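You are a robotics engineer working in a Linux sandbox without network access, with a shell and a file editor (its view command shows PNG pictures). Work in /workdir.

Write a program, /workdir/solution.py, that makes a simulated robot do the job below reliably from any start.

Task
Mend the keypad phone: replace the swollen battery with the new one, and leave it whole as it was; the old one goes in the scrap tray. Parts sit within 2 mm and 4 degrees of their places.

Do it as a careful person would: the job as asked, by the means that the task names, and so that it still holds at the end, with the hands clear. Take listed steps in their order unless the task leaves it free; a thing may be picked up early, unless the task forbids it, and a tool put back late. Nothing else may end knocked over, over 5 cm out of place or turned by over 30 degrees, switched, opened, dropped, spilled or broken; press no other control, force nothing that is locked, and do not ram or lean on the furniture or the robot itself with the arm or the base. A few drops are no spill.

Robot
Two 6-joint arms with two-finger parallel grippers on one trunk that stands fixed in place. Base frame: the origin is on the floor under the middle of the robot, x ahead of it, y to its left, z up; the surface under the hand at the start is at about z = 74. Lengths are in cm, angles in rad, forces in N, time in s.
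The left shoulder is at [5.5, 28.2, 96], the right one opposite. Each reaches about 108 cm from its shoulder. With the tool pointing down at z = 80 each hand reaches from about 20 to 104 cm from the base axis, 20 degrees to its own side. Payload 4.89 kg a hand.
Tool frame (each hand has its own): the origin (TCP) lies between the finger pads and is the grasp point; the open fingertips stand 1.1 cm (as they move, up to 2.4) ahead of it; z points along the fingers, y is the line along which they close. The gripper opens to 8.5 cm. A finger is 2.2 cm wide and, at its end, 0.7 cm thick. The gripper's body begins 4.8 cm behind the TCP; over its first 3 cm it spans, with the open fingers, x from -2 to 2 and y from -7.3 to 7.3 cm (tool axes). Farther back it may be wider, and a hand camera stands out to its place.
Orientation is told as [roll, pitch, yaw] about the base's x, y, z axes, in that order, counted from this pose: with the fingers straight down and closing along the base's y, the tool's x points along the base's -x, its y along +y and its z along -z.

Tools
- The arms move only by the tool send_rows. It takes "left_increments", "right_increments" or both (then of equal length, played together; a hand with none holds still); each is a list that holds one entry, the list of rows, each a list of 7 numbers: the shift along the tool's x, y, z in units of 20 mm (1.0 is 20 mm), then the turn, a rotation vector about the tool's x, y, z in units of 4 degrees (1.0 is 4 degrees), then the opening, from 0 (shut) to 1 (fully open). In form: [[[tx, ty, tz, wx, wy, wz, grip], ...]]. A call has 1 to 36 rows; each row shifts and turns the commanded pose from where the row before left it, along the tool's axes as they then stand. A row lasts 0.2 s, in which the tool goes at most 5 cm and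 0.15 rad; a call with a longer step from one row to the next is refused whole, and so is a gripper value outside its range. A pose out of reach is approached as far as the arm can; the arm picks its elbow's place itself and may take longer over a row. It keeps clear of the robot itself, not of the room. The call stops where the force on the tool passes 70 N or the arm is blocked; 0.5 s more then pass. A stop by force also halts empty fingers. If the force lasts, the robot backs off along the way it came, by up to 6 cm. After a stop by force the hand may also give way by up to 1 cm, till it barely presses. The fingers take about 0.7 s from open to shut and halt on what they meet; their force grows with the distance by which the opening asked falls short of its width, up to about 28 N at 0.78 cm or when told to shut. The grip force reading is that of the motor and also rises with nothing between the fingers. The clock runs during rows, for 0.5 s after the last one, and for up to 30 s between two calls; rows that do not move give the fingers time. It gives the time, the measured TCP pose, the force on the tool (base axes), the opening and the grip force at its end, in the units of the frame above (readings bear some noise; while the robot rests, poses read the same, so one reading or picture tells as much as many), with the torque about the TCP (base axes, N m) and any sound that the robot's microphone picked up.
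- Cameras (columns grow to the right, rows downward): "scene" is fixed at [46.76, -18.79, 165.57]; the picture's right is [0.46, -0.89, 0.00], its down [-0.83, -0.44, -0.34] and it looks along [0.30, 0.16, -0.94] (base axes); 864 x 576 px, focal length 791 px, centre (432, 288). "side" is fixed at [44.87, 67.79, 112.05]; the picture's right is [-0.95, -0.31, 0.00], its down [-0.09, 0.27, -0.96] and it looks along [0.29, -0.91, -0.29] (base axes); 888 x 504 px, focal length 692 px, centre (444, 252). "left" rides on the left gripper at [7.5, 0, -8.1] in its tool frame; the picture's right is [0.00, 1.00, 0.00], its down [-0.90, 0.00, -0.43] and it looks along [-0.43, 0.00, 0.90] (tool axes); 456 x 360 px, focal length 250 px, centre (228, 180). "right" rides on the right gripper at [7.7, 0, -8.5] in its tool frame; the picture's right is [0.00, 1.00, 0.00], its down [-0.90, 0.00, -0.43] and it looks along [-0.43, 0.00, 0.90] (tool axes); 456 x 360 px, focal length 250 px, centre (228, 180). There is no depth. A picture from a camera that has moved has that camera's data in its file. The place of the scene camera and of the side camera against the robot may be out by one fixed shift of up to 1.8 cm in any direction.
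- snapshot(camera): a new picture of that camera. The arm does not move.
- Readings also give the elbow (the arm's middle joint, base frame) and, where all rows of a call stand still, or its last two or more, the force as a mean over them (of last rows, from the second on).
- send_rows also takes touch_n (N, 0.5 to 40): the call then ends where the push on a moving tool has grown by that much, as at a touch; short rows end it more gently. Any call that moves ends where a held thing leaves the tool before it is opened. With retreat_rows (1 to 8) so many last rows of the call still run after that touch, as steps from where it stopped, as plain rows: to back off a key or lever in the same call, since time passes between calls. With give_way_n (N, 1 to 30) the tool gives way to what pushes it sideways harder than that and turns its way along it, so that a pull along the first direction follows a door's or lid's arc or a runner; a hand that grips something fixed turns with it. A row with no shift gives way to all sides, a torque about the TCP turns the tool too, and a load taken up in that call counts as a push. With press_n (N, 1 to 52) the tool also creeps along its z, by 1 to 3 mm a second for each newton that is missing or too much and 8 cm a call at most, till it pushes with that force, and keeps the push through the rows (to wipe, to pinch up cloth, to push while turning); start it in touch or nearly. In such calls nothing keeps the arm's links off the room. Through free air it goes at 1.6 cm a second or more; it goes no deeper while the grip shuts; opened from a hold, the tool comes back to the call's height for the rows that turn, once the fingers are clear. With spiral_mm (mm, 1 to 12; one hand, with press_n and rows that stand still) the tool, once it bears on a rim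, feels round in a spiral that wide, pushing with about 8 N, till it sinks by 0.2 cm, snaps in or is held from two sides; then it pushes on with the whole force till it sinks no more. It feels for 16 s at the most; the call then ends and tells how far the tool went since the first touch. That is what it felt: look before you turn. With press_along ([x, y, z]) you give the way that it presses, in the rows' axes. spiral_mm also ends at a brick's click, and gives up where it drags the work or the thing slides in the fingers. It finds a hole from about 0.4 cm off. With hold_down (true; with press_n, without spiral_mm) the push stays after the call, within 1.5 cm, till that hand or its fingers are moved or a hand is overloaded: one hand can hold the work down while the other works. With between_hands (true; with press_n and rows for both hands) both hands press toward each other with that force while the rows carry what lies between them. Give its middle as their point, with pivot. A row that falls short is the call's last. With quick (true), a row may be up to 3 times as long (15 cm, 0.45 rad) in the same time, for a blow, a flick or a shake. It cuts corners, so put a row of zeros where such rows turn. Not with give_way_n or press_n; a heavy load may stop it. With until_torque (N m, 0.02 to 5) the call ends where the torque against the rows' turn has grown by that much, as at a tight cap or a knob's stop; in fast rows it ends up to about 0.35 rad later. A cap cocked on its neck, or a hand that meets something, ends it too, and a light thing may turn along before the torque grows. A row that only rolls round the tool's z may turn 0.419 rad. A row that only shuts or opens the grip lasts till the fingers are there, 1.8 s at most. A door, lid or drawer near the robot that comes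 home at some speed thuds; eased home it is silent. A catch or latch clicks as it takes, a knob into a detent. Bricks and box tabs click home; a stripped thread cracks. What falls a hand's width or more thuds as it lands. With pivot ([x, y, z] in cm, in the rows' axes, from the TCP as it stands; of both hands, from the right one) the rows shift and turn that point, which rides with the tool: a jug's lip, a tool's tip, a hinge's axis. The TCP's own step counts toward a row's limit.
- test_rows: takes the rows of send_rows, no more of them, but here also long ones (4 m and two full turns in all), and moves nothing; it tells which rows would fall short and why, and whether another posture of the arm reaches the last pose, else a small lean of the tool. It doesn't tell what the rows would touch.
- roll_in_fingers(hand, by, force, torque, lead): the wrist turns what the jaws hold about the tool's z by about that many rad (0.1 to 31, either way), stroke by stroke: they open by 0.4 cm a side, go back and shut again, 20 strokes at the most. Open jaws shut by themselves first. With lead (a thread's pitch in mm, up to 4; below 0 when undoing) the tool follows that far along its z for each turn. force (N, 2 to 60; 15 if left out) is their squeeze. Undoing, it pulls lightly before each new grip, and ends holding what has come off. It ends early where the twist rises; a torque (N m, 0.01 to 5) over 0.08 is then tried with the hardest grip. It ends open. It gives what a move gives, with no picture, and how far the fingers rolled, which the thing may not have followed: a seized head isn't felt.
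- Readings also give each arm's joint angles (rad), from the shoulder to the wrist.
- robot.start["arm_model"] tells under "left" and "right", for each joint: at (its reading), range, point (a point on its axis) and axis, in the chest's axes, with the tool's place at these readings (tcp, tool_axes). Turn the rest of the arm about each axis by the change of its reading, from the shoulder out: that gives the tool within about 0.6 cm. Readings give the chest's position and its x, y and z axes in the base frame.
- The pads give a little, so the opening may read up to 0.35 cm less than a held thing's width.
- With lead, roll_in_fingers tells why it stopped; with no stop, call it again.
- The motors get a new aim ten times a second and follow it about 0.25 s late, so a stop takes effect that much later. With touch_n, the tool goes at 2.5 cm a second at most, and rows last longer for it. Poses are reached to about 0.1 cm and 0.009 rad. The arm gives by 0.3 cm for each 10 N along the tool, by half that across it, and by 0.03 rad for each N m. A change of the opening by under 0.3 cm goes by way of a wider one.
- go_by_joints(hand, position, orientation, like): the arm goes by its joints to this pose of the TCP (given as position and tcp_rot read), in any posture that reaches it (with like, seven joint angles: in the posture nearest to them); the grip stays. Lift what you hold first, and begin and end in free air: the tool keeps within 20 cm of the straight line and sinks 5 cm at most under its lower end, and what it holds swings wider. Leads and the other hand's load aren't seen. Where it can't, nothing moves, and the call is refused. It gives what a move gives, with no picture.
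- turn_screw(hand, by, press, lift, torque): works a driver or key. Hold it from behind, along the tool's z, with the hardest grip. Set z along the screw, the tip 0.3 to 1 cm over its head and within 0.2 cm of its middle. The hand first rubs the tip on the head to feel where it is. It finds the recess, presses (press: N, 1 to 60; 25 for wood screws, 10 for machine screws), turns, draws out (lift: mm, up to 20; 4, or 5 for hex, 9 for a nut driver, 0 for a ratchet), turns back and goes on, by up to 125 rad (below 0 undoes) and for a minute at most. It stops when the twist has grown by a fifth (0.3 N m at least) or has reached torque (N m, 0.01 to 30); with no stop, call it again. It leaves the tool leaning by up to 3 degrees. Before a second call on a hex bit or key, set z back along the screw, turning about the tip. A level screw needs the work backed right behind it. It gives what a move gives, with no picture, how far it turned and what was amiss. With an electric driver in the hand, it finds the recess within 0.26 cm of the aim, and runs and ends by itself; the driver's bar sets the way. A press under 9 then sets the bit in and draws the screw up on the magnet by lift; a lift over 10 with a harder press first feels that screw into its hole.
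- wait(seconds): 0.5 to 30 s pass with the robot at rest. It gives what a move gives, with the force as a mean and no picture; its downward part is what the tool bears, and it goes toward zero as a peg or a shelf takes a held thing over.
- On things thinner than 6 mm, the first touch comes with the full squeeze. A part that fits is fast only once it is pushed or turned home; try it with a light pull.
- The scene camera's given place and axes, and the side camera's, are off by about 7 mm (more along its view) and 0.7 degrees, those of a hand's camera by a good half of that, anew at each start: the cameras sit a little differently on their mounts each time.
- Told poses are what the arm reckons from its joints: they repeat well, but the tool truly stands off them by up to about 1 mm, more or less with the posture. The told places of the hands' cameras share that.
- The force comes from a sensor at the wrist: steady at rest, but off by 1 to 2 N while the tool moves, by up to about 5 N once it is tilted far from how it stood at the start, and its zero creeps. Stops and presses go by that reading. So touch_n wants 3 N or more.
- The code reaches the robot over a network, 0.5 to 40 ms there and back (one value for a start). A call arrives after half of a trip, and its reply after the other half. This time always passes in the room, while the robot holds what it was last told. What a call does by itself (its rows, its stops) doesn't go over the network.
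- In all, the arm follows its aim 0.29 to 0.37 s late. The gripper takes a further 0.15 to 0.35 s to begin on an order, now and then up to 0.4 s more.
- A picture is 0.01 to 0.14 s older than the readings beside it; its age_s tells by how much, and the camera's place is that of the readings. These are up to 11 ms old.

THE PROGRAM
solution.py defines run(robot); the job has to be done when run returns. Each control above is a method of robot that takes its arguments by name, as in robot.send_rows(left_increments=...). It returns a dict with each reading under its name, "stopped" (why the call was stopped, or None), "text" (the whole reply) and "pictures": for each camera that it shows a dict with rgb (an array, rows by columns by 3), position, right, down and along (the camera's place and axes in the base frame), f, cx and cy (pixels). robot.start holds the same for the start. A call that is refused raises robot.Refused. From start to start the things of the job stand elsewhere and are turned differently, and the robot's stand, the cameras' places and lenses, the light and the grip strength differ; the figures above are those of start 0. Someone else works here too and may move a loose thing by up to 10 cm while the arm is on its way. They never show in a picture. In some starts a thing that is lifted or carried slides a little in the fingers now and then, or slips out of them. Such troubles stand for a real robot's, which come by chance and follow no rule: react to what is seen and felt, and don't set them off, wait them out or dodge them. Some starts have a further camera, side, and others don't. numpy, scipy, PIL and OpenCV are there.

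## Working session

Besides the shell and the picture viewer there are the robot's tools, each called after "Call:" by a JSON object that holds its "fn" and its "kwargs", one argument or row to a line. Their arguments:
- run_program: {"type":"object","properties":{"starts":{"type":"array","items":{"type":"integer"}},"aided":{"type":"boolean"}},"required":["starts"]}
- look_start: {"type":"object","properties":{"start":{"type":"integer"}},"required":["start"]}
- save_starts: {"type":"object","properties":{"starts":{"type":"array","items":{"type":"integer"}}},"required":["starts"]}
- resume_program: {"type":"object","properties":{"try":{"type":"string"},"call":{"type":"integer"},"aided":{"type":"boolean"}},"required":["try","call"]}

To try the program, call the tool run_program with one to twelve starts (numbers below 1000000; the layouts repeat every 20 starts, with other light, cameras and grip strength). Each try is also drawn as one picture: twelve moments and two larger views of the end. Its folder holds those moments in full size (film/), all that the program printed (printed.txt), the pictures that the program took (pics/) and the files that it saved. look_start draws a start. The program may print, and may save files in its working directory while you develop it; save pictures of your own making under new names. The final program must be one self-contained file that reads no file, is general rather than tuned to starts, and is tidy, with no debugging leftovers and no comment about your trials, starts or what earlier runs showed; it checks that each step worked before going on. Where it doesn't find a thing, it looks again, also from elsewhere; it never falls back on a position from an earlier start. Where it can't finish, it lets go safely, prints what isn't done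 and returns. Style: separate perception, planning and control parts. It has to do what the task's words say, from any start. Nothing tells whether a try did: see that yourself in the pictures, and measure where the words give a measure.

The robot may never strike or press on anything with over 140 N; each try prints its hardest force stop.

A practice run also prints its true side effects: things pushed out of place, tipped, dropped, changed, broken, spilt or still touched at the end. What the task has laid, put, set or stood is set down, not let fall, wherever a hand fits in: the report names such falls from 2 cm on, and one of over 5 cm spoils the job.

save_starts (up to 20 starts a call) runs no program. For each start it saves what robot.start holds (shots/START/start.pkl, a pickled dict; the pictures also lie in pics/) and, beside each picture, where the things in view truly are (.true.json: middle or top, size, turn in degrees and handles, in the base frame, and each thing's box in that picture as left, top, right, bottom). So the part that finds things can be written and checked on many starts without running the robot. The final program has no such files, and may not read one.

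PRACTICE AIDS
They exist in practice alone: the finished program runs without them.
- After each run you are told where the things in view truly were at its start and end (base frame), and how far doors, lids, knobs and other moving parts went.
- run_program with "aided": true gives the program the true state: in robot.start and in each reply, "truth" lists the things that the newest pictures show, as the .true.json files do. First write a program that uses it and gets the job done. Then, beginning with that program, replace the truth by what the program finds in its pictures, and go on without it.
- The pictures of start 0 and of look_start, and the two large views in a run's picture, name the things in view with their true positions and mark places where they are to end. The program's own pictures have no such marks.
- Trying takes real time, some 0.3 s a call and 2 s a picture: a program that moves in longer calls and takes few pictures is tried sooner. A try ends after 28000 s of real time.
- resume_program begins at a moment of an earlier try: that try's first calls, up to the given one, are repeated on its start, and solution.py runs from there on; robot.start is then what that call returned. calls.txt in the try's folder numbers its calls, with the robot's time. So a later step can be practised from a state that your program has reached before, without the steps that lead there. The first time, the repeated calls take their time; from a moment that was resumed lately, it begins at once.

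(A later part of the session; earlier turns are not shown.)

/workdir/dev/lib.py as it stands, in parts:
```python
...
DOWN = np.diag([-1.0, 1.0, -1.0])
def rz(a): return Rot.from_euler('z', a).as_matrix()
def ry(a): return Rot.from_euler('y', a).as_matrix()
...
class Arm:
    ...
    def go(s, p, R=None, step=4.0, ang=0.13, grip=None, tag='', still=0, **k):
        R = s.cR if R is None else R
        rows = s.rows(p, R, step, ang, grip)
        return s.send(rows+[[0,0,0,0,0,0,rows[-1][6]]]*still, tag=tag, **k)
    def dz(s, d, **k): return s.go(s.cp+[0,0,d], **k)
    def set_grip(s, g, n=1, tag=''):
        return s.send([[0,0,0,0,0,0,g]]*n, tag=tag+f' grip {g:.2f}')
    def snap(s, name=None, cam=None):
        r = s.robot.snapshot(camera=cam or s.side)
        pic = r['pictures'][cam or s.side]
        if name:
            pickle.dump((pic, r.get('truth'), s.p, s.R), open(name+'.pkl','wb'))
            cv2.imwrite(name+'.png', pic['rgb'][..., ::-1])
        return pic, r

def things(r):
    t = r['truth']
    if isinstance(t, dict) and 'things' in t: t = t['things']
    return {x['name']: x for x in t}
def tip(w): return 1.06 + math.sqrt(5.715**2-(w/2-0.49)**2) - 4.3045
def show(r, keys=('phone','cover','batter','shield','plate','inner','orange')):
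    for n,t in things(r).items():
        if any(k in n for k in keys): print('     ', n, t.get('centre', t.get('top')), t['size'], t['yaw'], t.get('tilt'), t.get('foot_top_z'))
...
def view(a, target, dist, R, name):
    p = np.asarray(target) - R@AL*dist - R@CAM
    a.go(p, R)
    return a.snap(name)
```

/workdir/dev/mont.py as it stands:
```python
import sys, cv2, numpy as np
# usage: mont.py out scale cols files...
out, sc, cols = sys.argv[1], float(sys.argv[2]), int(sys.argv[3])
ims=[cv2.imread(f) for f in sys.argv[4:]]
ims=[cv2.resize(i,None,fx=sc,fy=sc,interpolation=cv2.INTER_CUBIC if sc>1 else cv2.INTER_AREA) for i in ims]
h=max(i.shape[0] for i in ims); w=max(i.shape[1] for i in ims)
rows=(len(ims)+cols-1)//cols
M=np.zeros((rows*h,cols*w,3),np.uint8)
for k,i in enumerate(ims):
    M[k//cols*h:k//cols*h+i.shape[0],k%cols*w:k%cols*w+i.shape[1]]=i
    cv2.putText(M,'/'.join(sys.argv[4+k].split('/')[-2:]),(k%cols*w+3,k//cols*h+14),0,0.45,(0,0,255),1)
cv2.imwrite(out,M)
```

Call:
{"fn": "resume_program", "kwargs": {
  "try": "004_start0",
  "call": 26,
  "aided": true
}}

```text
start 0: the program ran to its end; ended at 73 s after 27 calls; force stops 0; side effects: kp seal is still touched; picture: runs/005_start0/film.png
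truly, at the start (base frame, cm): keypad phone middle [70.4, -7.8, 75.0], turned -107.0 degrees; new battery middle [75.0, 8.5, 75.6], turned -95.0 degrees; yellow back cover middle [70.0, -9.2, 75.5], turned -107.0 degrees; scrap top [77.5, -27.0, 74.4], turned -90.0 degrees; winding rod middle [80.6, 26.9, 79.2], turned -90.0 degrees; chuck body middle [67.5, 27.0, 75.4], turned -90.0 degrees; ball bearing middle [61.2, 27.0, 75.5], turned -90.0 degrees; tool housing middle [80.5, 20.0, 79.0], turned -90.0 degrees; collet middle [67.5, 20.0, 75.1], turned -90.0 degrees; knurled chuck nut middle [74.0, 23.5, 75.3], turned -90.0 degrees; nose piece middle [61.2, 20.0, 75.6], turned -90.0 degrees; grey parts board middle [71.0, 23.5, 75.4], turned -90.0 degrees; battery board middle [75.0, 8.5, 74.6], turned -95.0 degrees; scrap tray middle [77.5, -27.0, 75.2], turned -90.0 degrees; gearbox middle [80.5, 50.0, 76.6], turned -90.0 degrees; leaflet middle [98.4, 38.5, 87.3], turned -90.0 degrees
truly, at the end (base frame, cm): keypad phone middle [70.4, -7.9, 75.0], turned -107.0 degrees; new battery middle [75.0, 8.5, 75.6], turned -95.0 degrees; battery seal middle [70.0, -9.2, 76.2], turned -107.0 degrees; yellow back cover middle [56.0, -11.9, 74.5], turned -107.0 degrees; battery board middle [75.0, 8.5, 74.6], turned -95.0 degrees; tool housing middle [80.5, 20.0, 79.0], turned -90.0 degrees; scrap tray middle [77.5, -27.0, 75.2], turned -90.0 degrees; collet middle [67.5, 20.0, 75.1], turned -90.0 degrees; knurled chuck nut middle [74.0, 23.5, 75.3], turned -90.0 degrees; winding rod middle [80.6, 26.9, 79.2], turned -90.0 degrees; nose piece middle [61.2, 20.0, 75.6], turned -90.0 degrees; grey parts board middle [71.0, 23.5, 75.4], turned -90.0 degrees; chuck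 body middle [67.5, 27.0, 75.4], turned -90.0 degrees; ball bearing middle [61.2, 27.0, 75.5], turned -90.0 degrees; leaflet middle [100.4, -19.2, 87.3], turned -104.0 degrees; leaflet middle [98.4, 38.5, 87.3], turned -90.0 degrees
9] F=[-0.3 -0.5 -0.2] T=[ 0.06 -0.03 -0.02] w=7.2 gf=0.0 oF=[1.8, 1.4, -1.3] 
[51.0] r  p=[69.92 -9.02 85.9 ] e=[-0.08 -0.02 -0.1 ] er=[-1.91  0.58 -0.09] F=[ 0.1 -0.4 -0.1] T=[ 0.05  0.01 -0.02] w=7.2 gf=0.1 oF=[1.4, 1.4, -1.1] 
[54.2] r  p=[70.2  -9.26 80.57] e=[ 0.    0.   -0.11] er=[ 4.39 -2.4  -4.3 ] F=[0.4 0.2 0.2] T=[-0.05  0.06 -0.01] w=7.2 gf=0.0 oF=[1.6, 1.1, -1.7] 
[57.5] r  p=[69.94 -9.03 85.9 ] e=[-0.06 -0.03 -0.1 ] er=[ 1.91 -0.58 -0.09] F=[ 0.1 -0.4 -1.1] T=[ 0.05 -0.01 -0.01] w=5.62 gf=0.0 oF=[1.7, 1.1, -1.3] 
[60.8] r  p=[70.06 -9.17 77.45] e=[ 0.06  0.03 -0.02] er=[ 3.82 -1.17 -2.09] F=[-0.2 -0.4  0.3] T=[ 0.05 -0.04  0.  ] w=5.62 gf=0.1 oF=[1.9, 1.0, -1.4] 
[62.7] r  grip 0.00 p=[69.99 -9.18 77.62] e=[-0.01  0.02  0.15] er=[ 1.91 -0.59 -2.09] F=[-0.32 -0.52  0.93] T=[0.   0.01 0.01] w=3.74 gf=27.4 oF=[2.0, 1.1, -1.6] heard: pop 
[63.9] r  p=[69.98 -9.17 77.6 ] e=[-0.02  0.03  0.01] er=[ 1.91 -0.59 -2.09] F=[-0.21 -0.51  0.26] T=[ 0.1  -0.08  0.  ] w=3.85 gf=28.0 oF=[1.9, 0.8, -1.4] 
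[65.2] r  p=[69.96 -9.18 77.67] e=[-0.04  0.02 -0.04] er=[ 1.91 -0.59 -2.09] F=[-0.14 -0.53 -0.79] T=[ 0.05 -0.03 -0.01] w=3.71 gf=27.4 oF=[1.8, 1.1, -1.4] 
[66.4] r  p=[69.98 -9.17 77.75] e=[-0.02  0.03 -0.08] er=[ 1.91 -0.59 -2.09] F=[-0.4  -0.44 -1.09] T=[ 0.04 -0.07 -0.01] w=3.74 gf=27.5 oF=[1.5, 1.2, -1.0] 
[67.6] r  p=[69.99 -9.18 77.91] e=[-0.01  0.02 -0.04] er=[ 1.91 -0.59 -2.09] F=[-0.13 -0.57 -1.16] T=[ 0.1  -0.01  0.01] w=3.82 gf=27.6 oF=[1.7, 1.2, -1.5] 
[68.8] r  p=[69.98 -9.18 78.  ] e=[-0.02  0.02 -0.07] er=[ 1.91 -0.59 -2.09] F=[ 0.01 -0.24 -1.11] T=[ 0.05  0.   -0.01] w=3.85 gf=28.4 oF=[1.5, 1.0, -1.6] 
[70.1] r  p=[69.98 -9.18 78.16] e=[-0.02  0.02 -0.03] er=[ 1.91 -0.59 -2.09] F=[-0.11 -0.34 -1.22] T=[ 0.   -0.02 -0.01] w=3.71 gf=27.7 oF=[1.6, 1.1, -1.7] 
[71.3] r  p=[69.98 -9.18 78.25] e=[-0.02  0.02 -0.06] er=[ 1.91 -0.59 -2.09] F=[-0.11 -0.28 -0.96] T=[ 0.05 -0.05 -0.01] w=3.74 gf=27.6 oF=[1.8, 0.9, -1.5] 
[72.5] r  p=[69.98 -9.17 78.4 ] e=[-0.02  0.03 -0.03] er=[ 1.91 -0.59 -2.09] F=[-0.09 -0.5  -1.01] T=[ 0.06  0.01 -0.01] w=3.82 gf=28.4 oF=[1.3, 1.1, -1.6] 
      keypad phone [70.4, -7.9, 75.0] [12.4, 5.4, 2.1] -107.0 0 [74.0, 76.1]
      new battery [75.0, 8.5, 75.6] [5.6, 3.6, 0.6] -95.0 0 [75.3, 75.9]
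      battery seal [70.0, -9.2, 76.2] [6.3, 4.3, 0.9] -107.0 0 [75.7, 76.6]
      yellow back cover [56.0, -11.9, 74.5] [9.6, 5.4, 1.0] -107.0 0 [74.0, 75.0]
      battery board [75.0, 8.5, 74.6] [10.0, 9.0, 1.3] -95.0 0 [74.0, 75.3]
```

```bash
cd /workdir; R=$(ls -d runs/* | tail -1); echo $R; head -22 $R/printed.txt | cut -c1-230; python3 dev/mont.py view/m.png 2 2 $R/seal?.png
```

```text
runs/005_start0
[36.1] l  p=[72.07 -2.27 91.61] e=[-0.06  0.02 -1.06] er=[-0.54 -1.77  0.75] F=[ 1.7  1.1 -1.6] T=[-0.22  0.28 -0.05] w=1.33 gf=0.1 oF=[-0.2, -0.5, -0.5] 
[37.5] l  p=[72.06 12.64 94.77] e=[-0.07 -0.07 -0.9 ] er=[-3.   -2.96  0.5 ] F=[ 2.1  0.7 -1.6] T=[-0.17  0.33 -0.08] w=1.33 gf=0.1 oF=[-0.4, -0.6, -0.5] 
[39.0] r  p=[ 56.   -11.99  81.9 ] e=[-0.    0.01 -0.1 ] er=[-1.91  0.58 -0.09] F=[ 0.   0.  -0.3] T=[ 0.01 -0.01 -0.01] w=5.4 gf=27.6 oF=[2.1, 0.8, -1.1] 
[40.9] r  p=[ 56.03 -11.93  76.99] e=[ 0.03  0.07 -0.01] er=[-1.33  2.5  -0.09] F=[-0.4 -0.3 -0.8] T=[ 0.06 -0.05 -0.01] w=5.4 gf=27.9 oF=[1.8, 0.8, -1.2] 
[43.3] r  p=[ 55.97 -11.97  76.29] e=[-0.03  0.03  0.  ] er=[ 0.58  1.91 -0.09] F=[-0.2 -0.2 -0.1] T=[ 0.03 -0.03  0.  ] w=5.4 gf=27.8 oF=[1.7, 1.1, -1.6] stopped in row 10 (right hand): the force on the tool changed by as much as
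[44.7] r  grip 0.85 p=[ 55.97 -11.97  76.28] e=[-0.03  0.03 -0.01] er=[-1.33  2.5  -0.09] F=[-0.25 -0.28  0.07] T=[ 0.01 -0.04  0.  ] w=7.2 gf=0.1 oF=[2.0, 1.4, -1.2] 
[45.8] r  p=[ 55.94 -11.98  84.27] e=[-0.06  0.02 -0.02] er=[ 0.   -0.   -0.09] F=[ 0.2 -0.4 -0.6] T=[ 0.05  0.02 -0.02] w=7.2 gf=0.1 oF=[1.8, 1.4, -1.2] 
[47.3] r  p=[ 69.55 -10.54  80.93] e=[-0.04  0.01  0.03] er=[ 0.53  1.73 -1.24] F=[-1.1  1.2  0.2] T=[-0.18 -0.15 -0.05] w=7.2 gf=0.0 oF=[1.9, 1.7, -1.3] 
      keypad phone [70.4, -7.9, 75.0] [12.4, 5.4, 2.1] -107.0 0 [74.0, 76.1]
      new battery [75.0, 8.5, 75.6] [5.6, 3.6, 0.6] -95.0 0 [75.3, 75.9]
      battery seal [70.0, -9.2, 75.4] [6.3, 4.3, 0.9] -107.0 0 [75.0, 75.9]
      yellow back cover [56.0, -11.9, 74.5] [9.6, 5.4, 1.0] -107.0 0 [74.0, 75.0]
      battery board [75.0, 8.5, 74.6] [10.0, 9.0, 1.3] -95.0 0 [74.0, 75.3]
[49.8] r  p=[70.49 -7.58 80.34] e=[-0.02 -0.03 -0.05] er=[-0.96  0.29 -0.09] F=[-0.3 -0.5 -0.2] T=[ 0.06 -0.03 -0.02] w=7.2 gf=0.0 oF=[1.8, 1.4, -1.3] 
[51.0] r  p=[69.92 -9.02 85.9 ] e=[-0.08 -0.02 -0.1 ] er=[-1.91  0.58 -0.09] F=[ 0.1 -0.4 -0.1] T=[ 0.05  0.01 -0.02] w=7.2 gf=0.1 oF=[1.4, 1.4, -1.1] 
[54.2] r  p=[70.2  -9.26 80.57] e=[ 0.    0.   -0.11] er=[ 4.39 -2.4  -4.3 ] F=[0.4 0.2 0.2] T=[-0.05  0.06 -0.01] w=7.2 gf=0.0 oF=[1.6, 1.1, -1.7] 
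[57.5] r  p=[69.94 -9.03 85.9 ] e=[-0.06 -0.03 -0.1 ] er=[ 1.91 -0.58 -0.09] F=[ 0.1 -0.4 -1.1] T=[ 0.05 -0.01 -0.01] w=5.62 gf=0.0 oF=[1.7, 1.1, -1.3] 
[60.8] r  p=[70.06 -9.17 77.45] e=[ 0.06  0.03 -0.02] er=[ 3.82 -1.17 -2.09] F=[-0.2 -0.4  0.3] T=[ 0.05 -0.04  0.  ] w=5.62 gf=0.1 oF=[1.9, 1.0, -1.4] 
[62.7] r  grip 0.00 p=[69.99 -9.18 77.62] e=[-0.01  0.02  0.15] er=[ 1.91 -0.59 -2.09] F=[-0.32 -0.52  0.93] T=[0.   0.01 0.01] w=3.74 gf=27.4 oF=[2.0, 1.1, -1.6] heard: pop 
[63.9] r  p=[69.98 -9.17 77.6 ] e=[-0.02  0.03  0.01] er=[ 1.91 -0.59 -2.09] F=[-0.21 -0.51  0.26] T=[ 0.1  -0.08  0.  ] w=3.85 gf=28.0 oF=[1.9, 0.8, -1.4] 
[65.2] r  p=[69.96 -9.18 77.67] e=[-0.04  0.02 -0.04] er=[ 1.91 -0.59 -2.09] F=[-0.14 -0.53 -0.79] T=[ 0.05 -0.03 -0.01] w=3.71 gf=27.4 oF=[1.8, 1.1, -1.4] 
[66.4] r  p=[69.98 -9.17 77.75] e=[-0.02  0.03 -0.08] er=[ 1.91 -0.59 -2.09] F=[-0.4  -0.44 -1.09] T=[ 0.04 -0.07 -0.01] w=3.74 gf=27.5 oF=[1.5, 1.2, -1.0] 
```

View /workdir/view/m.png

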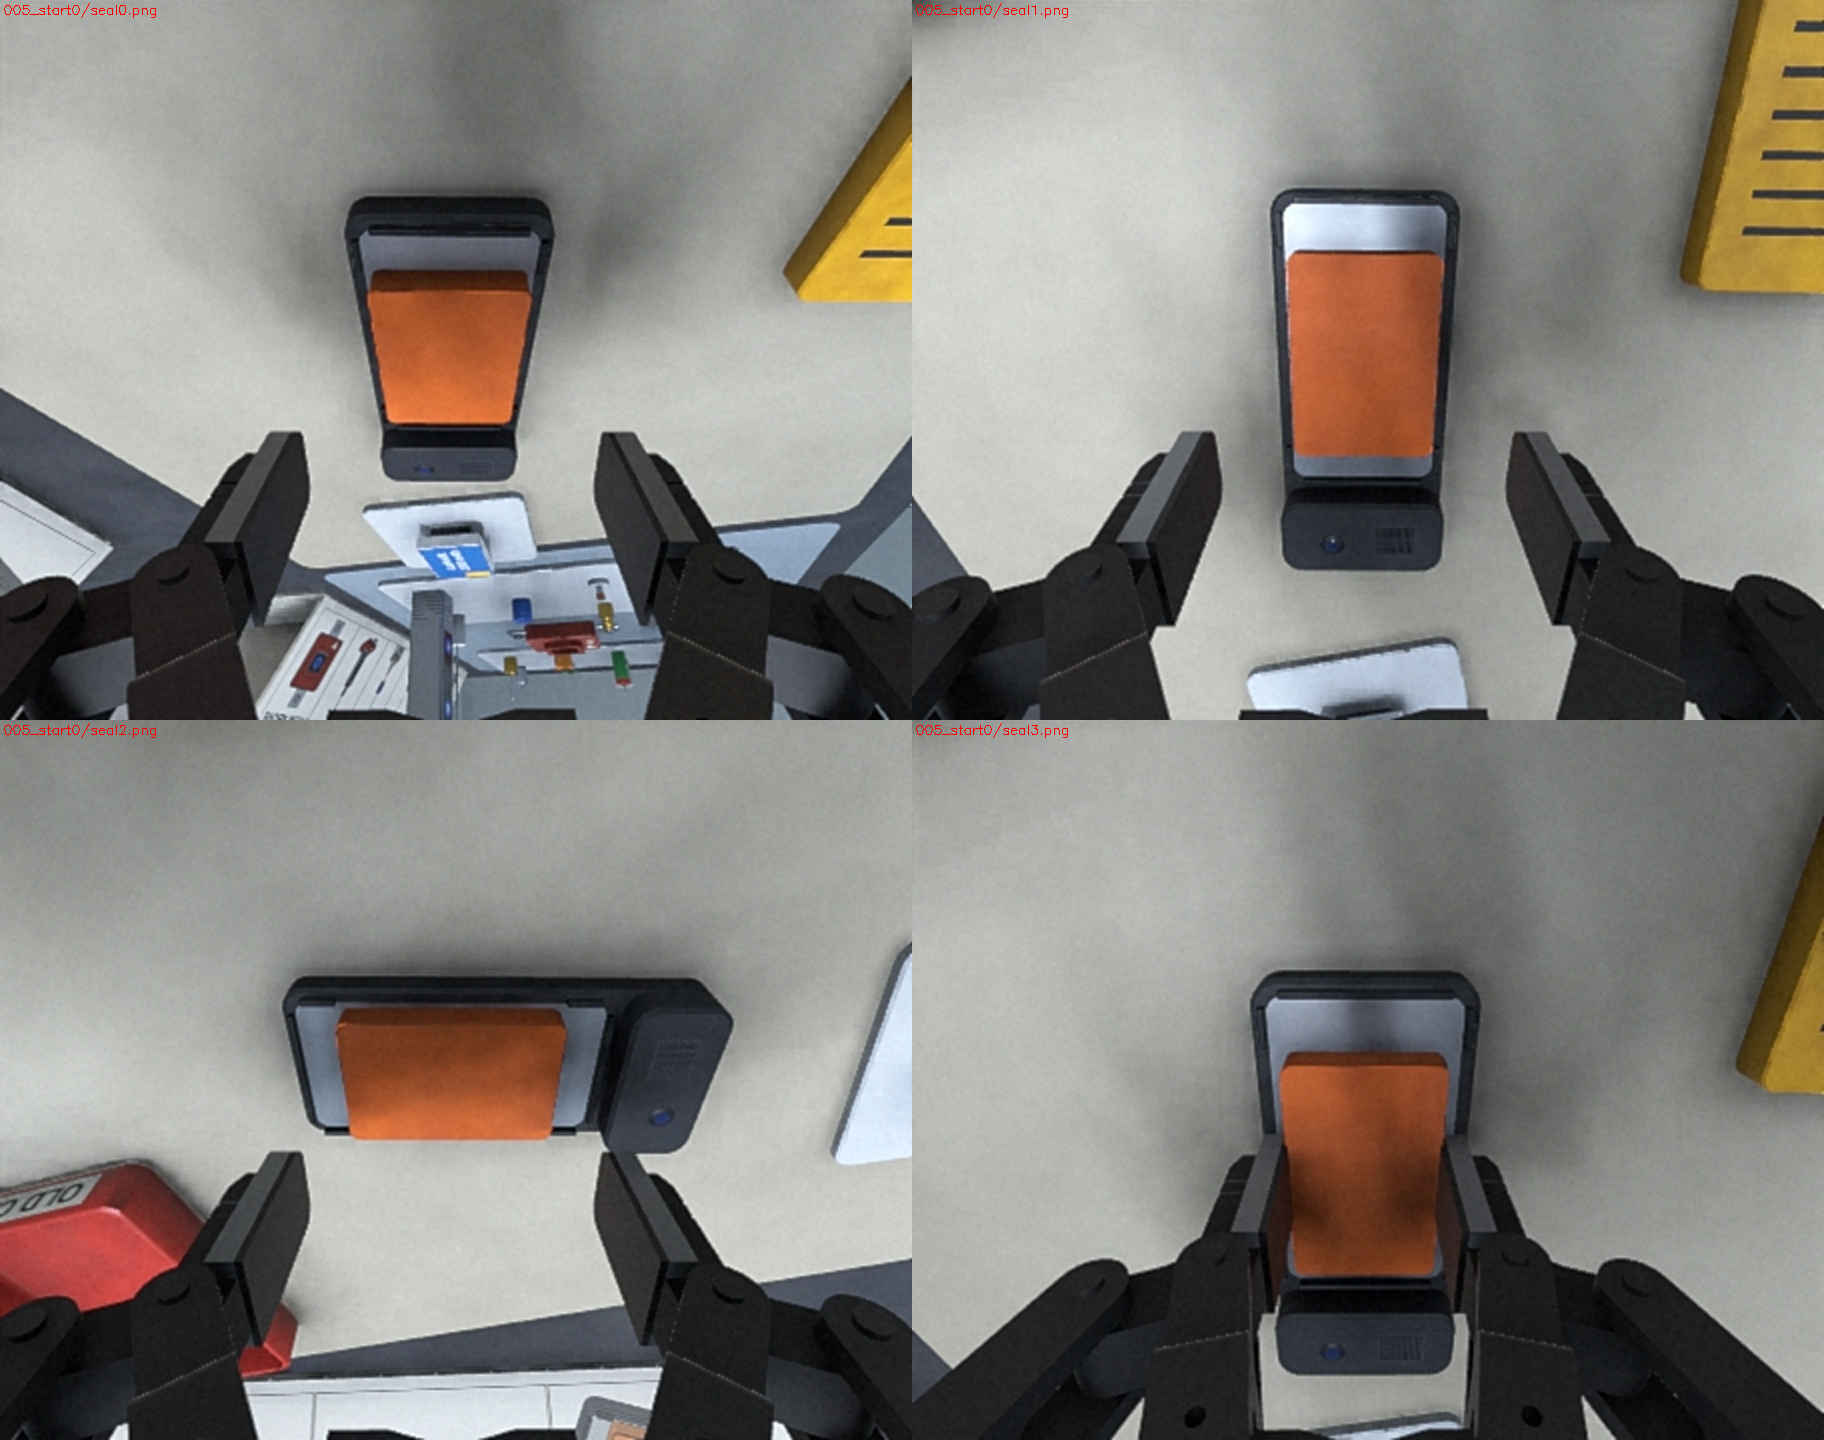

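```bash
cd /workdir; cat > dev/ex5.py <<'EOF'
def run(robot):
    ph = np.array([70.4,-7.9,75]); yaw = math.radians(-107)
    cv = np.array([70.0,-9.2,75.5])
    u = np.array([math.cos(yaw), math.sin(yaw), 0])
    a = Arm(robot, 'right'); b = Arm(robot, 'left')
    R = rz(yaw+math.pi)@DOWN
    a.dz(4); pic, r = a.snap('held'); show(r)
    for w in (3.6,3.8,3.9,4.0,4.1):
        a.set_grip(w/8.5, 3)
    pic, r = a.snap('held2'); show(r)
    a.go([56,-2,82], R); a.go([56,-2,77.2], R)
    a.dz(-2, step=0.1, touch_n=3)
    a.set_grip(0.85); a.dz(8)
    pic, r = view(a, cv, 15.5, R@ry(-0.44), 'bat0'); show(r)
    pic, r = view(a, cv, 13.5, R@ry(0.1), 'bat1'); 
    a.go([70,-9,86], R)
    pic, r = view(a, cv, 13.5, rz(yaw+math.pi/2)@ry(-0.3)@DOWN, 'bat2'); 
    a.go([70,-9,86], R, grip=5.0/8.5)
    name = [n for n in things(r) if 'swollen' in n or 'old' in n][0]
    cv = np.array(things(r)[name]['centre'])
    z = things(r)[name]['foot_top_z'][1]-0.45+tip(3.6)
    a.go([cv[0],cv[1],z], R, step=1)
    a.snap('bat3')
    a.set_grip(0)
    for i in range(8):
        r = a.dz(0.12, still=2)
    pic, r = a.snap('g2s','side'); show(r)
EOF
cat dev/lib.py dev/ex5.py > solution.py; tail -3 runs/005_start0/calls.txt
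```

```text
51 71.3 s send_rows
52 72.5 s send_rows
53 72.5 s snapshot
```

Call:
{"fn": "resume_program", "kwargs": {
  "try": "005_start0",
  "call": 53,
  "aided": true
}}

```text
start 0: the program crashed; ended at 100 s after 21 calls; force stops 0; side effects: none; picture: runs/006_start0/film.png
truly, at the start (base frame, cm): keypad phone middle [70.4, -7.8, 75.0], turned -107.0 degrees; new battery middle [75.0, 8.5, 75.6], turned -95.0 degrees; yellow back cover middle [70.0, -9.2, 75.5], turned -107.0 degrees; scrap top [77.5, -27.0, 74.4], turned -90.0 degrees; winding rod middle [80.6, 26.9, 79.2], turned -90.0 degrees; chuck body middle [67.5, 27.0, 75.4], turned -90.0 degrees; ball bearing middle [61.2, 27.0, 75.5], turned -90.0 degrees; tool housing middle [80.5, 20.0, 79.0], turned -90.0 degrees; collet middle [67.5, 20.0, 75.1], turned -90.0 degrees; knurled chuck nut middle [74.0, 23.5, 75.3], turned -90.0 degrees; nose piece middle [61.2, 20.0, 75.6], turned -90.0 degrees; grey parts board middle [71.0, 23.5, 75.4], turned -90.0 degrees; battery board middle [75.0, 8.5, 74.6], turned -95.0 degrees; scrap tray middle [77.5, -27.0, 75.2], turned -90.0 degrees; gearbox middle [80.5, 50.0, 76.6], turned -90.0 degrees; leaflet middle [98.4, 38.5, 87.3], turned -90.0 degrees
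truly, at the end (base frame, cm): keypad phone middle [70.4, -7.9, 75.0], turned -107.0 degrees; new battery middle [75.0, 8.5, 75.6], turned -95.0 degrees; battery seal middle [70.0, -9.2, 75.6], turned -107.0 degrees; yellow back cover middle [56.0, -11.9, 74.5], turned -107.0 degrees; tool housing middle [80.5, 20.0, 79.0], turned -90.0 degrees; battery board middle [75.0, 8.5, 74.6], turned -95.0 degrees; collet middle [67.5, 20.0, 75.1], turned -90.0 degrees; knurled chuck nut middle [74.0, 23.5, 75.3], turned -90.0 degrees; scrap tray middle [77.5, -27.0, 75.2], turned -90.0 degrees; winding rod middle [80.6, 26.9, 79.2], turned -90.0 degrees; nose piece middle [61.2, 20.0, 75.6], turned -90.0 degrees; grey parts board middle [71.0, 23.5, 75.4], turned -90.0 degrees; chuck body middle [67.5, 27.0, 75.4], turned -90.0 degrees; ball bearing middle [61.2, 27.0, 75.5], turned -90.0 degrees; leaflet middle [100.4, -19.2, 87.3], turned -104.0 degrees; leaflet middle [98.4, 38.5, 87.3], turned -90.0 degrees
  -0.06 -0.03] er=[ 0.74 -4.41 -2.09] F=[-0.1 -0.8 -0.7] T=[ 0.11 -0.01  0.  ] w=4.03 gf=0.0 oF=[1.9, 1.1, -1.2] 
[83.9] r  p=[56.03 -2.09 77.21] e=[ 0.03 -0.09  0.01] er=[ 1.91 -0.59 -1.09] F=[0.1 0.1 0.3] T=[0.   0.   0.01] w=4.07 gf=0.0 oF=[1.6, 1.0, -1.5] 
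[86.8] r  p=[56.04 -2.02 76.25] e=[ 0.04 -0.02  0.  ] er=[ 1.91 -0.59 -1.09] F=[-0.4 -0.3  0.5] T=[ 0.02 -0.03  0.  ] w=4.07 gf=0.1 oF=[2.1, 0.9, -1.2] stopped in row 12 (right hand): the force on the tool changed by as much as was asked; the commanded pose now lies on the row's line, as far along as the tool got 
[88.1] r  grip 0.85 p=[56.04 -2.02 76.25] e=[ 0.04 -0.02  0.  ] er=[ 1.91 -0.59 -1.09] F=[-0.11 -0.36  0.37] T=[0.03 0.06 0.01] w=7.27 gf=0.0 oF=[1.7, 0.8, -1.0] 
[89.1] r  p=[56.05 -2.05 84.24] e=[ 0.05 -0.05 -0.01] er=[ 2.87 -0.88 -1.09] F=[ 0.3 -0.6 -0.7] T=[ 0.06  0.04 -0.01] w=7.27 gf=0.0 oF=[1.5, 0.7, -1.6] 
[90.7] r  p=[ 69.59 -10.54  80.92] e=[0.   0.01 0.02] er=[-0.    0.    4.91] F=[-0.6  1.1 -0.2] T=[-0.15 -0.09 -0.03] w=7.27 gf=0.0 oF=[1.9, 0.9, -1.1] 
      keypad phone [70.4, -7.9, 75.0] [12.4, 5.4, 2.1] -107.0 0 [74.0, 76.1]
      new battery [75.0, 8.5, 75.6] [5.6, 3.6, 0.6] -95.0 0 [75.3, 75.9]
      battery seal [70.0, -9.2, 75.6] [6.3, 4.3, 0.9] -107.0 0 [75.1, 76.0]
      yellow back cover [56.0, -11.9, 74.5] [9.6, 5.4, 1.0] -107.0 0 [74.0, 75.0]
      battery board [75.0, 8.5, 74.6] [10.0, 9.0, 1.3] -95.0 0 [74.0, 75.3]
[92.4] r  p=[70.67 -7.09 79.01] e=[ 0.02 -0.03  0.03] er=[ 0.96 -0.29  2.91] F=[-0.6 -1.4  0. ] T=[ 0.19 -0.09 -0.02] w=7.27 gf=0.1 oF=[1.8, 0.8, -1.2] 
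[93.4] r  p=[70.05 -9.01 85.96] e=[ 0.05 -0.01 -0.04] er=[ 0.   -0.    2.91] F=[-0.3 -0.3 -1.1] T=[ 0.04 -0.03 -0.01] w=7.27 gf=0.1 oF=[1.6, 1.0, -0.7] 
[96.6] r  p=[70.78 -9.36 79.58] e=[0.1  0.05 0.01] er=[ 1.83 -0.56  2.3 ] F=[0.6 0.5 0.2] T=[-0.1   0.06 -0.02] w=7.27 gf=0.0 oF=[1.8, 0.7, -1.2] 
[99.9] r  p=[70.08 -9.03 85.96] e=[ 0.08 -0.03 -0.04] er=[ 0.   -0.    1.91] F=[-0.2 -0.4 -0.7] T=[ 0.05 -0.05 -0.01] w=5.08 gf=0.2 oF=[1.8, 1.1, -1.1] 
Traceback (most recent call last):
  File "solution.py", line 97, in run
    name = [n for n in things(r) if 'swollen' in n or 'old' in n][0]
           ~~~~~~~~~~~~~~~~~~~~~~~~~~~~~~~~~~~~~~~~~~~~~~~~~~~~~~^^^
IndexError: list index out of range
```

```bash
cd /workdir; R=$(ls -d runs/* | tail -1); echo $R; head -36 $R/printed.txt | cut -c1-200; python3 dev/mont.py view/m.png 2 2 $R/bat?.png
```

```text
runs/006_start0
[73.4] r  p=[70.01 -9.15 82.4 ] e=[0.05 0.02 0.  ] er=[0. 0. 0.] F=[ 0.1 -0.3 -1. ] T=[ 0.03  0.   -0.02] w=3.85 gf=28.4 oF=[1.5, 0.7, -1.5] 
      keypad phone [70.4, -7.9, 75.0] [12.4, 5.4, 2.1] -107.0 0 [74.0, 76.1]
      new battery [75.0, 8.5, 75.6] [5.6, 3.6, 0.6] -95.0 0 [75.3, 75.9]
      battery seal [70.0, -9.2, 80.2] [6.3, 4.3, 0.9] -107.0 0 [79.7, 80.6]
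      yellow back cover [56.0, -11.9, 74.5] [9.6, 5.4, 1.0] -107.0 0 [74.0, 75.0]
      battery board [75.0, 8.5, 74.6] [10.0, 9.0, 1.3] -95.0 0 [74.0, 75.3]
[75.3] r  grip 0.42 p=[70.   -9.15 82.42] e=[0.04 0.02 0.02] er=[0. 0. 0.] F=[-0.04 -0.43 -0.58] T=[ 0.08 -0.05  0.  ] w=3.64 gf=0.1 oF=[1.8, 0.9, -1.7] 
[77.1] r  grip 0.45 p=[70.   -9.14 82.42] e=[0.04 0.03 0.02] er=[0. 0. 0.] F=[-0.13 -0.37 -0.3 ] T=[ 0.03 -0.02  0.  ] w=3.85 gf=0.1 oF=[1.9, 0.6, -1.9] 
[78.4] r  grip 0.46 p=[70.   -9.14 82.42] e=[0.04 0.03 0.02] er=[0. 0. 0.] F=[-0.14 -0.37 -0.2 ] T=[ 0.01  0.   -0.02] w=3.85 gf=0.1 oF=[1.8, 0.6, -1.4] 
[80.2] r  grip 0.47 p=[70.   -9.14 82.42] e=[0.04 0.03 0.02] er=[0. 0. 0.] F=[ 0.02 -0.41 -0.35] T=[0.04 0.03 0.  ] w=4.03 gf=0.0 oF=[1.4, 1.0, -1.4] 
[81.4] r  grip 0.48 p=[70.   -9.14 82.42] e=[0.04 0.03 0.02] er=[0. 0. 0.] F=[ 0.14 -0.39 -0.44] T=[ 0.06  0.   -0.01] w=4.03 gf=0.2 oF=[1.6, 1.1, -1.4] 
      keypad phone [70.4, -7.9, 75.0] [12.4, 5.4, 2.1] -107.0 0 [74.0, 76.1]
      new battery [75.0, 8.5, 75.6] [5.6, 3.6, 0.6] -95.0 0 [75.3, 75.9]
      battery seal [70.0, -9.2, 75.6] [6.3, 4.3, 0.9] -107.0 0 [75.1, 76.0]
      yellow back cover [56.0, -11.9, 74.5] [9.6, 5.4, 1.0] -107.0 0 [74.0, 75.0]
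      battery board [75.0, 8.5, 74.6] [10.0, 9.0, 1.3] -95.0 0 [74.0, 75.3]
[82.9] r  p=[56.   -2.06 81.97] e=[ 0.   -0.06 -0.03] er=[ 0.74 -4.41 -2.09] F=[-0.1 -0.8 -0.7] T=[ 0.11 -0.01  0.  ] w=4.03 gf=0.0 oF=[1.9, 1.1, -1.2] 
[83.9] r  p=[56.03 -2.09 77.21] e=[ 0.03 -0.09  0.01] er=[ 1.91 -0.59 -1.09] F=[0.1 0.1 0.3] T=[0.   0.   0.01] w=4.07 gf=0.0 oF=[1.6, 1.0, -1.5] 
[86.8] r  p=[56.04 -2.02 76.25] e=[ 0.04 -0.02  0.  ] er=[ 1.91 -0.59 -1.09] F=[-0.4 -0.3  0.5] T=[ 0.02 -0.03  0.  ] w=4.07 gf=0.1 oF=[2.1, 0.9, -1.2] stopped in row 12 (right hand): the force on the
[88.1] r  grip 0.85 p=[56.04 -2.02 76.25] e=[ 0.04 -0.02  0.  ] er=[ 1.91 -0.59 -1.09] F=[-0.11 -0.36  0.37] T=[0.03 0.06 0.01] w=7.27 gf=0.0 oF=[1.7, 0.8, -1.0] 
[89.1] r  p=[56.05 -2.05 84.24] e=[ 0.05 -0.05 -0.01] er=[ 2.87 -0.88 -1.09] F=[ 0.3 -0.6 -0.7] T=[ 0.06  0.04 -0.01] w=7.27 gf=0.0 oF=[1.5, 0.7, -1.6] 
[90.7] r  p=[ 69.59 -10.54  80.92] e=[0.   0.01 0.02] er=[-0.    0.    4.91] F=[-0.6  1.1 -0.2] T=[-0.15 -0.09 -0.03] w=7.27 gf=0.0 oF=[1.9, 0.9, -1.1] 
      keypad phone [70.4, -7.9, 75.0] [12.4, 5.4, 2.1] -107.0 0 [74.0, 76.1]
      new battery [75.0, 8.5, 75.6] [5.6, 3.6, 0.6] -95.0 0 [75.3, 75.9]
      battery seal [70.0, -9.2, 75.6] [6.3, 4.3, 0.9] -107.0 0 [75.1, 76.0]
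      yellow back cover [56.0, -11.9, 74.5] [9.6, 5.4, 1.0] -107.0 0 [74.0, 75.0]
      battery board [75.0, 8.5, 74.6] [10.0, 9.0, 1.3] -95.0 0 [74.0, 75.3]
[92.4] r  p=[70.67 -7.09 79.01] e=[ 0.02 -0.03  0.03] er=[ 0.96 -0.29  2.91] F=[-0.6 -1.4  0. ] T=[ 0.19 -0.09 -0.02] w=7.27 gf=0.1 oF=[1.8, 0.8, -1.2] 
[93.4] r  p=[70.05 -9.01 85.96] e=[ 0.05 -0.01 -0.04] er=[ 0.   -0.    2.91] F=[-0.3 -0.3 -1.1] T=[ 0.04 -0.03 -0.01] w=7.27 gf=0.1 oF=[1.6, 1.0, -0.7] 
[96.6] r  p=[70.78 -9.36 79.58] e=[0.1  0.05 0.01] er=[ 1.83 -0.56  2.3 ] F=[0.6 0.5 0.2] T=[-0.1   0.06 -0.02] w=7.27 gf=0.0 oF=[1.8, 0.7, -1.2] 
[99.9] r  p=[70.08 -9.03 85.96] e=[ 0.08 -0.03 -0.04] er=[ 0.   -0.    1.91] F=[-0.2 -0.4 -0.7] T=[ 0.05 -0.05 -0.01] w=5.08 gf=0.2 oF=[1.8, 1.1, -1.1] 
Traceback (most recent call last):
```

View /workdir/view/m.png

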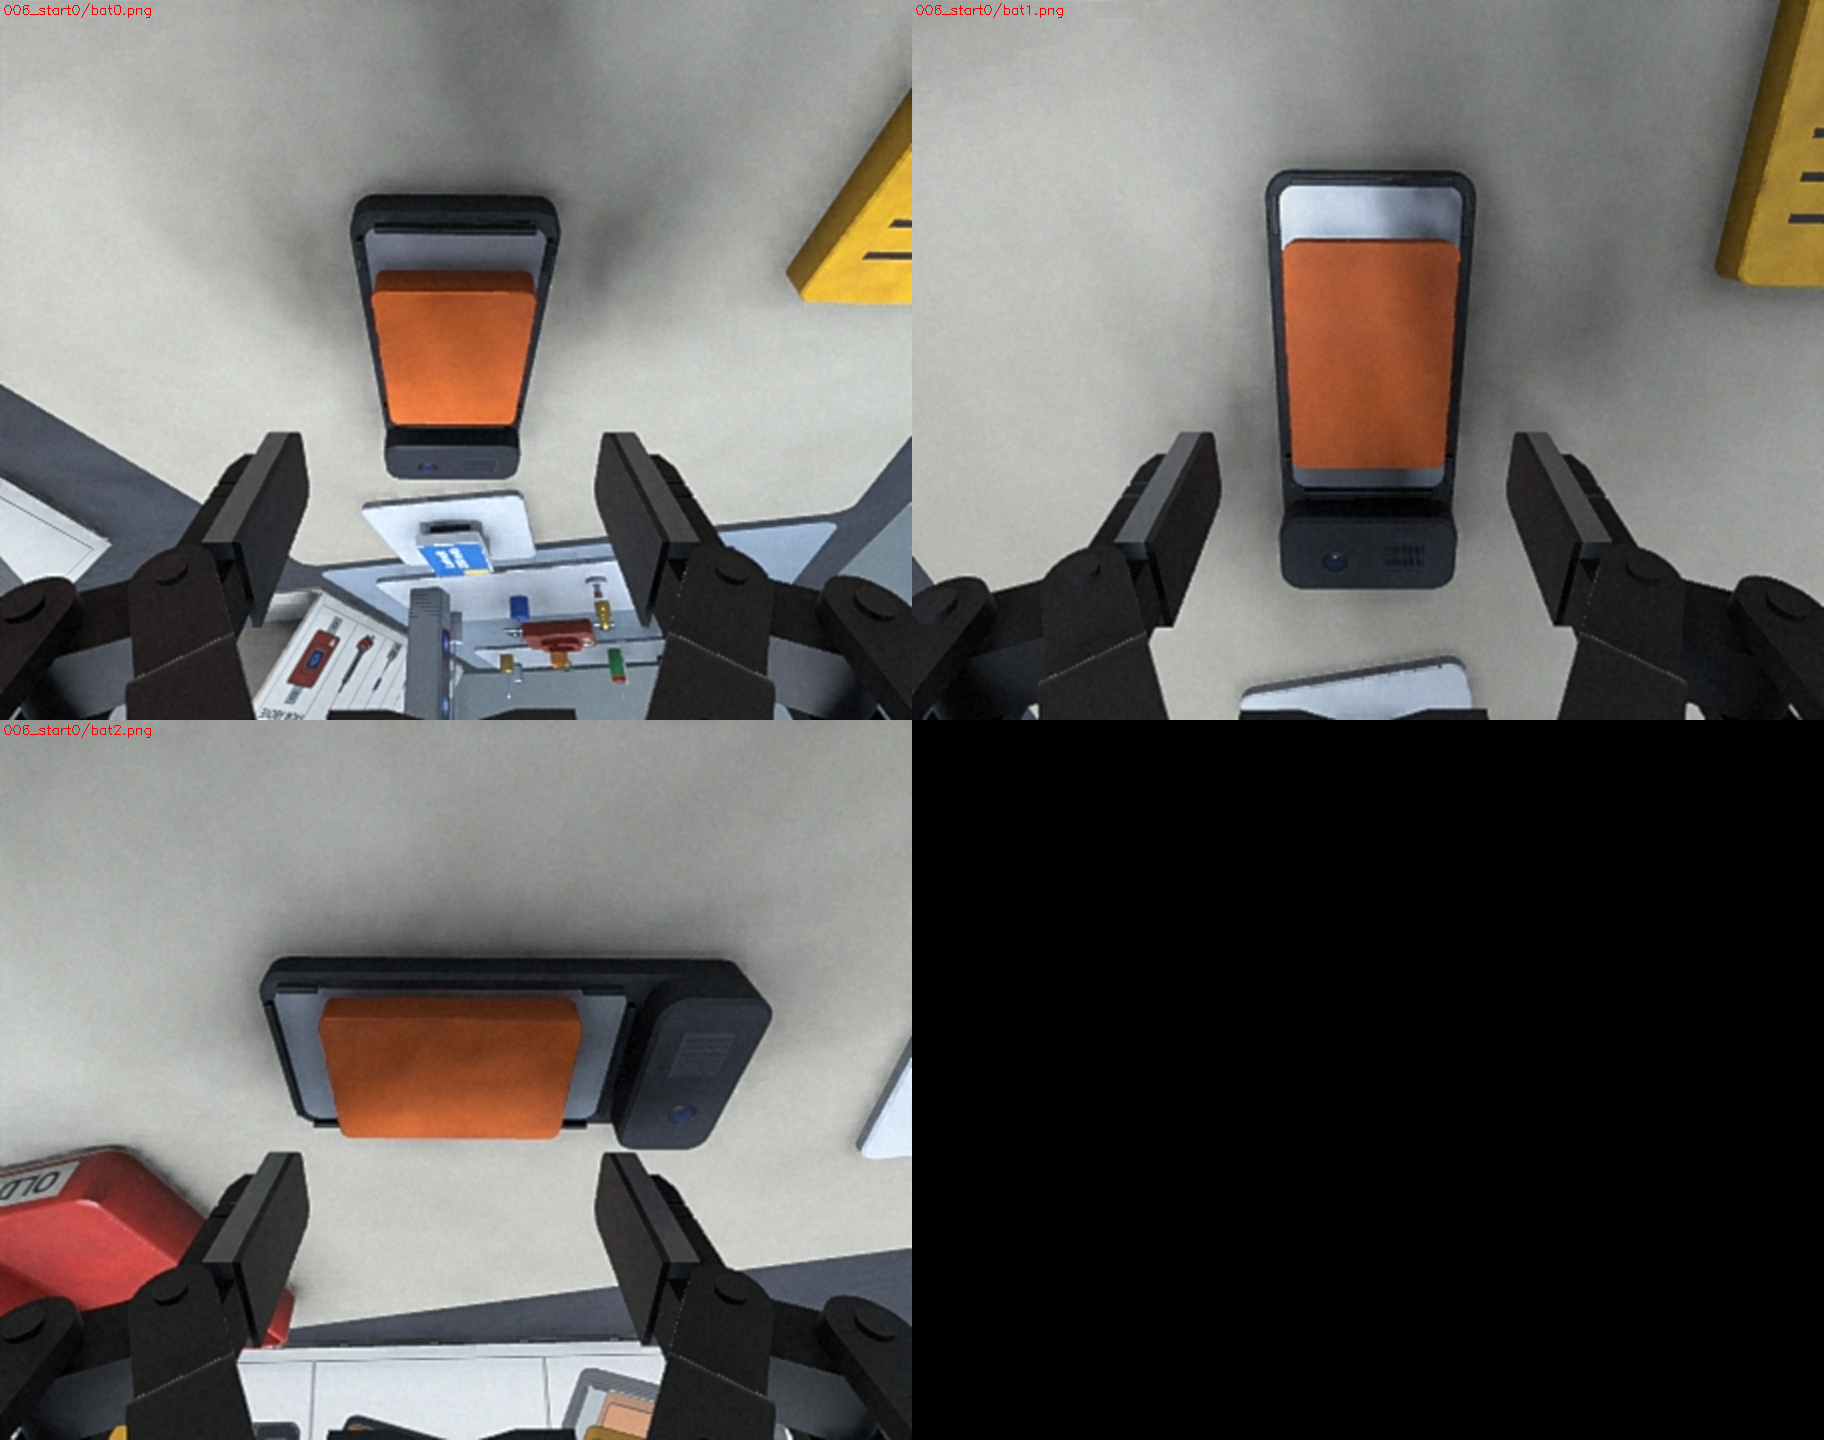

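```bash
cd /workdir; sed -n 38,46p runs/005_start0/calls.txt; python3 - <<'EOF'
s=open('dev/ex5.py').read()
s=s.replace("""    a.dz(4); pic, r = a.snap('held'); show(r)
    for w in (3.6,3.8,3.9,4.0,4.1):
        a.set_grip(w/8.5, 3)
""","""    a.set_grip(3.9/8.5); a.set_grip(3.9/8.5, 3)
    for i in range(6):
        r = a.dz(0.12, still=2)
    pic, r = a.snap('g2s','side'); show(r, ('phone','seal'))
    a.dz(4); pic, r = a.snap('held'); show(r, ('phone','seal'))
""").replace("pic, r = a.snap('held2'); show(r)","pass")
open('dev/ex5.py','w').write(s)
EOF
cat dev/lib.py dev/ex5.py > solution.py
```

```text
38 51.0 s send_rows
39 54.2 s send_rows
40 54.3 s snapshot
41 57.5 s send_rows
42 60.8 s send_rows
43 62.7 s send_rows
44 62.7 s snapshot
45 63.9 s send_rows
46 65.2 s send_rows
```

Call:
{"fn": "resume_program", "kwargs": {
  "try": "005_start0",
  "call": 42,
  "aided": true
}}

```text
start 0: the program crashed; ended at 90 s after 24 calls; force stops 0; side effects: none; picture: runs/007_start0/film.png
truly, at the start (base frame, cm): keypad phone middle [70.4, -7.8, 75.0], turned -107.0 degrees; new battery middle [75.0, 8.5, 75.6], turned -95.0 degrees; yellow back cover middle [70.0, -9.2, 75.5], turned -107.0 degrees; scrap top [77.5, -27.0, 74.4], turned -90.0 degrees; winding rod middle [80.6, 26.9, 79.2], turned -90.0 degrees; chuck body middle [67.5, 27.0, 75.4], turned -90.0 degrees; ball bearing middle [61.2, 27.0, 75.5], turned -90.0 degrees; tool housing middle [80.5, 20.0, 79.0], turned -90.0 degrees; collet middle [67.5, 20.0, 75.1], turned -90.0 degrees; knurled chuck nut middle [74.0, 23.5, 75.3], turned -90.0 degrees; nose piece middle [61.2, 20.0, 75.6], turned -90.0 degrees; grey parts board middle [71.0, 23.5, 75.4], turned -90.0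 degrees; battery board middle [75.0, 8.5, 74.6], turned -95.0 degrees; scrap tray middle [77.5, -27.0, 75.2], turned -90.0 degrees; gearbox middle [80.5, 50.0, 76.6], turned -90.0 degrees; leaflet middle [98.4, 38.5, 87.3], turned -90.0 degrees
truly, at the end (base frame, cm): keypad phone middle [70.5, -8.0, 75.0], turned -106.0 degrees; new battery middle [75.0, 8.5, 75.6], turned -95.0 degrees; battery seal middle [70.1, -9.3, 75.4], turned -106.0 degrees; yellow back cover middle [56.0, -11.9, 74.5], turned -107.0 degrees; tool housing middle [80.5, 20.0, 79.0], turned -90.0 degrees; battery board middle [75.0, 8.5, 74.6], turned -95.0 degrees; collet middle [67.5, 20.0, 75.1], turned -90.0 degrees; knurled chuck nut middle [74.0, 23.5, 75.3], turned -90.0 degrees; scrap tray middle [77.5, -27.0, 75.2], turned -90.0 degrees; winding rod middle [80.6, 26.9, 79.2], turned -90.0 degrees; nose piece middle [61.2, 20.0, 75.6], turned -90.0 degrees; grey parts board middle [71.0, 23.5, 75.4], turned -90.0 degrees; chuck body middle [67.5, 27.0, 75.4], turned -90.0 degrees; ball bearing middle [61.2, 27.0, 75.5], turned -90.0 degrees; leaflet middle [100.4, -19.2, 87.3], turned -104.0 degrees; leaflet middle [98.4, 38.5, 87.3], turned -90.0 degrees
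08] er=[-3.09 -3.24 -2.09] F=[ 0.2 -0.7 -0.3] T=[ 0.1   0.02 -0.01] w=3.92 gf=0.1 oF=[2.0, 1.2, -1.8] 
[74.0] r  p=[55.94 -2.04 77.16] e=[-0.06 -0.04 -0.04] er=[-2.87  0.88 -2.09] F=[-0.3 -0.4 -0.3] T=[ 0.05 -0.04  0.  ] w=3.92 gf=0.2 oF=[1.7, 1.1, -1.7] 
[76.7] r  p=[55.94 -2.09 76.28] e=[-0.06 -0.09  0.  ] er=[-2.87  0.88 -2.09] F=[-0.5 -0.5  0.5] T=[ 0.07 -0.06  0.01] w=3.92 gf=0.0 oF=[1.7, 1.0, -1.5] stopped in row 11 (right hand): the force on the tool changed by as much as was asked; the commanded pose now lies on the row's line, as far along as the tool got 
[78.1] r  grip 0.85 p=[55.95 -2.09 76.28] e=[-0.05 -0.09  0.  ] er=[-2.87  0.88 -2.09] F=[-0.24 -0.42  0.44] T=[ 0.04 -0.02  0.  ] w=7.2 gf=0.0 oF=[2.3, 0.8, -1.2] 
[79.2] r  p=[55.95 -2.07 84.27] e=[-0.05 -0.07 -0.01] er=[-1.91  0.59 -2.09] F=[ 0.3 -0.3 -0.6] T=[ 0.05  0.04 -0.01] w=7.2 gf=0.0 oF=[2.1, 1.1, -1.3] 
[80.8] r  p=[ 69.52 -10.53  80.95] e=[-0.07  0.02  0.05] er=[-2.44 -1.15  2.06] F=[-0.3  1.3  0. ] T=[-0.19 -0.03 -0.01] w=7.2 gf=0.2 oF=[1.6, 0.7, -0.9] 
      keypad phone [70.5, -8.0, 75.0] [12.4, 5.4, 2.1] -106.0 0 [74.0, 76.1]
      new battery [75.0, 8.5, 75.6] [5.6, 3.6, 0.6] -95.0 0 [75.3, 75.9]
      battery seal [70.1, -9.3, 75.4] [6.3, 4.3, 0.9] -106.0 0 [75.0, 75.9]
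      yellow back cover [56.0, -11.9, 74.5] [9.6, 5.4, 1.0] -107.0 0 [74.0, 75.0]
      battery board [75.0, 8.5, 74.6] [10.0, 9.0, 1.3] -95.0 0 [74.0, 75.3]
[82.6] r  p=[70.6  -7.06 79.02] e=[-0.05 -0.    0.04] er=[-3.45 -1.03  4.11] F=[ 0.  -1.  -0.5] T=[ 0.13 -0.02 -0.02] w=7.2 gf=0.0 oF=[1.7, 1.0, -0.8] 
[83.6] r  p=[69.95 -8.95 85.93] e=[-0.05  0.05 -0.07] er=[-6.7   2.04  2.91] F=[-0.1 -0.2 -0.2] T=[ 0.03 -0.02  0.  ] w=7.2 gf=0.0 oF=[1.9, 1.3, -1.3] 
[86.9] r  p=[70.72 -9.38 79.57] e=[ 0.04  0.03 -0.  ] er=[-3.91 -2.98 -4.19] F=[ 0.2 -0.1  0.5] T=[-0.01  0.02  0.01] w=7.2 gf=0.1 oF=[2.1, 1.2, -1.0] 
[90.1] r  p=[69.95 -9.01 86.03] e=[-0.05 -0.01  0.03] er=[-6.69  2.05 -0.09] F=[ 0.4 -0.9 -0.6] T=[ 0.1   0.05 -0.02] w=5.0 gf=0.0 oF=[1.5, 0.7, -1.2] 
Traceback (most recent call last):
  File "solution.py", line 99, in run
    name = [n for n in things(r) if 'swollen' in n or 'old' in n][0]
           ~~~~~~~~~~~~~~~~~~~~~~~~~~~~~~~~~~~~~~~~~~~~~~~~~~~~~~^^^
IndexError: list index out of range
```

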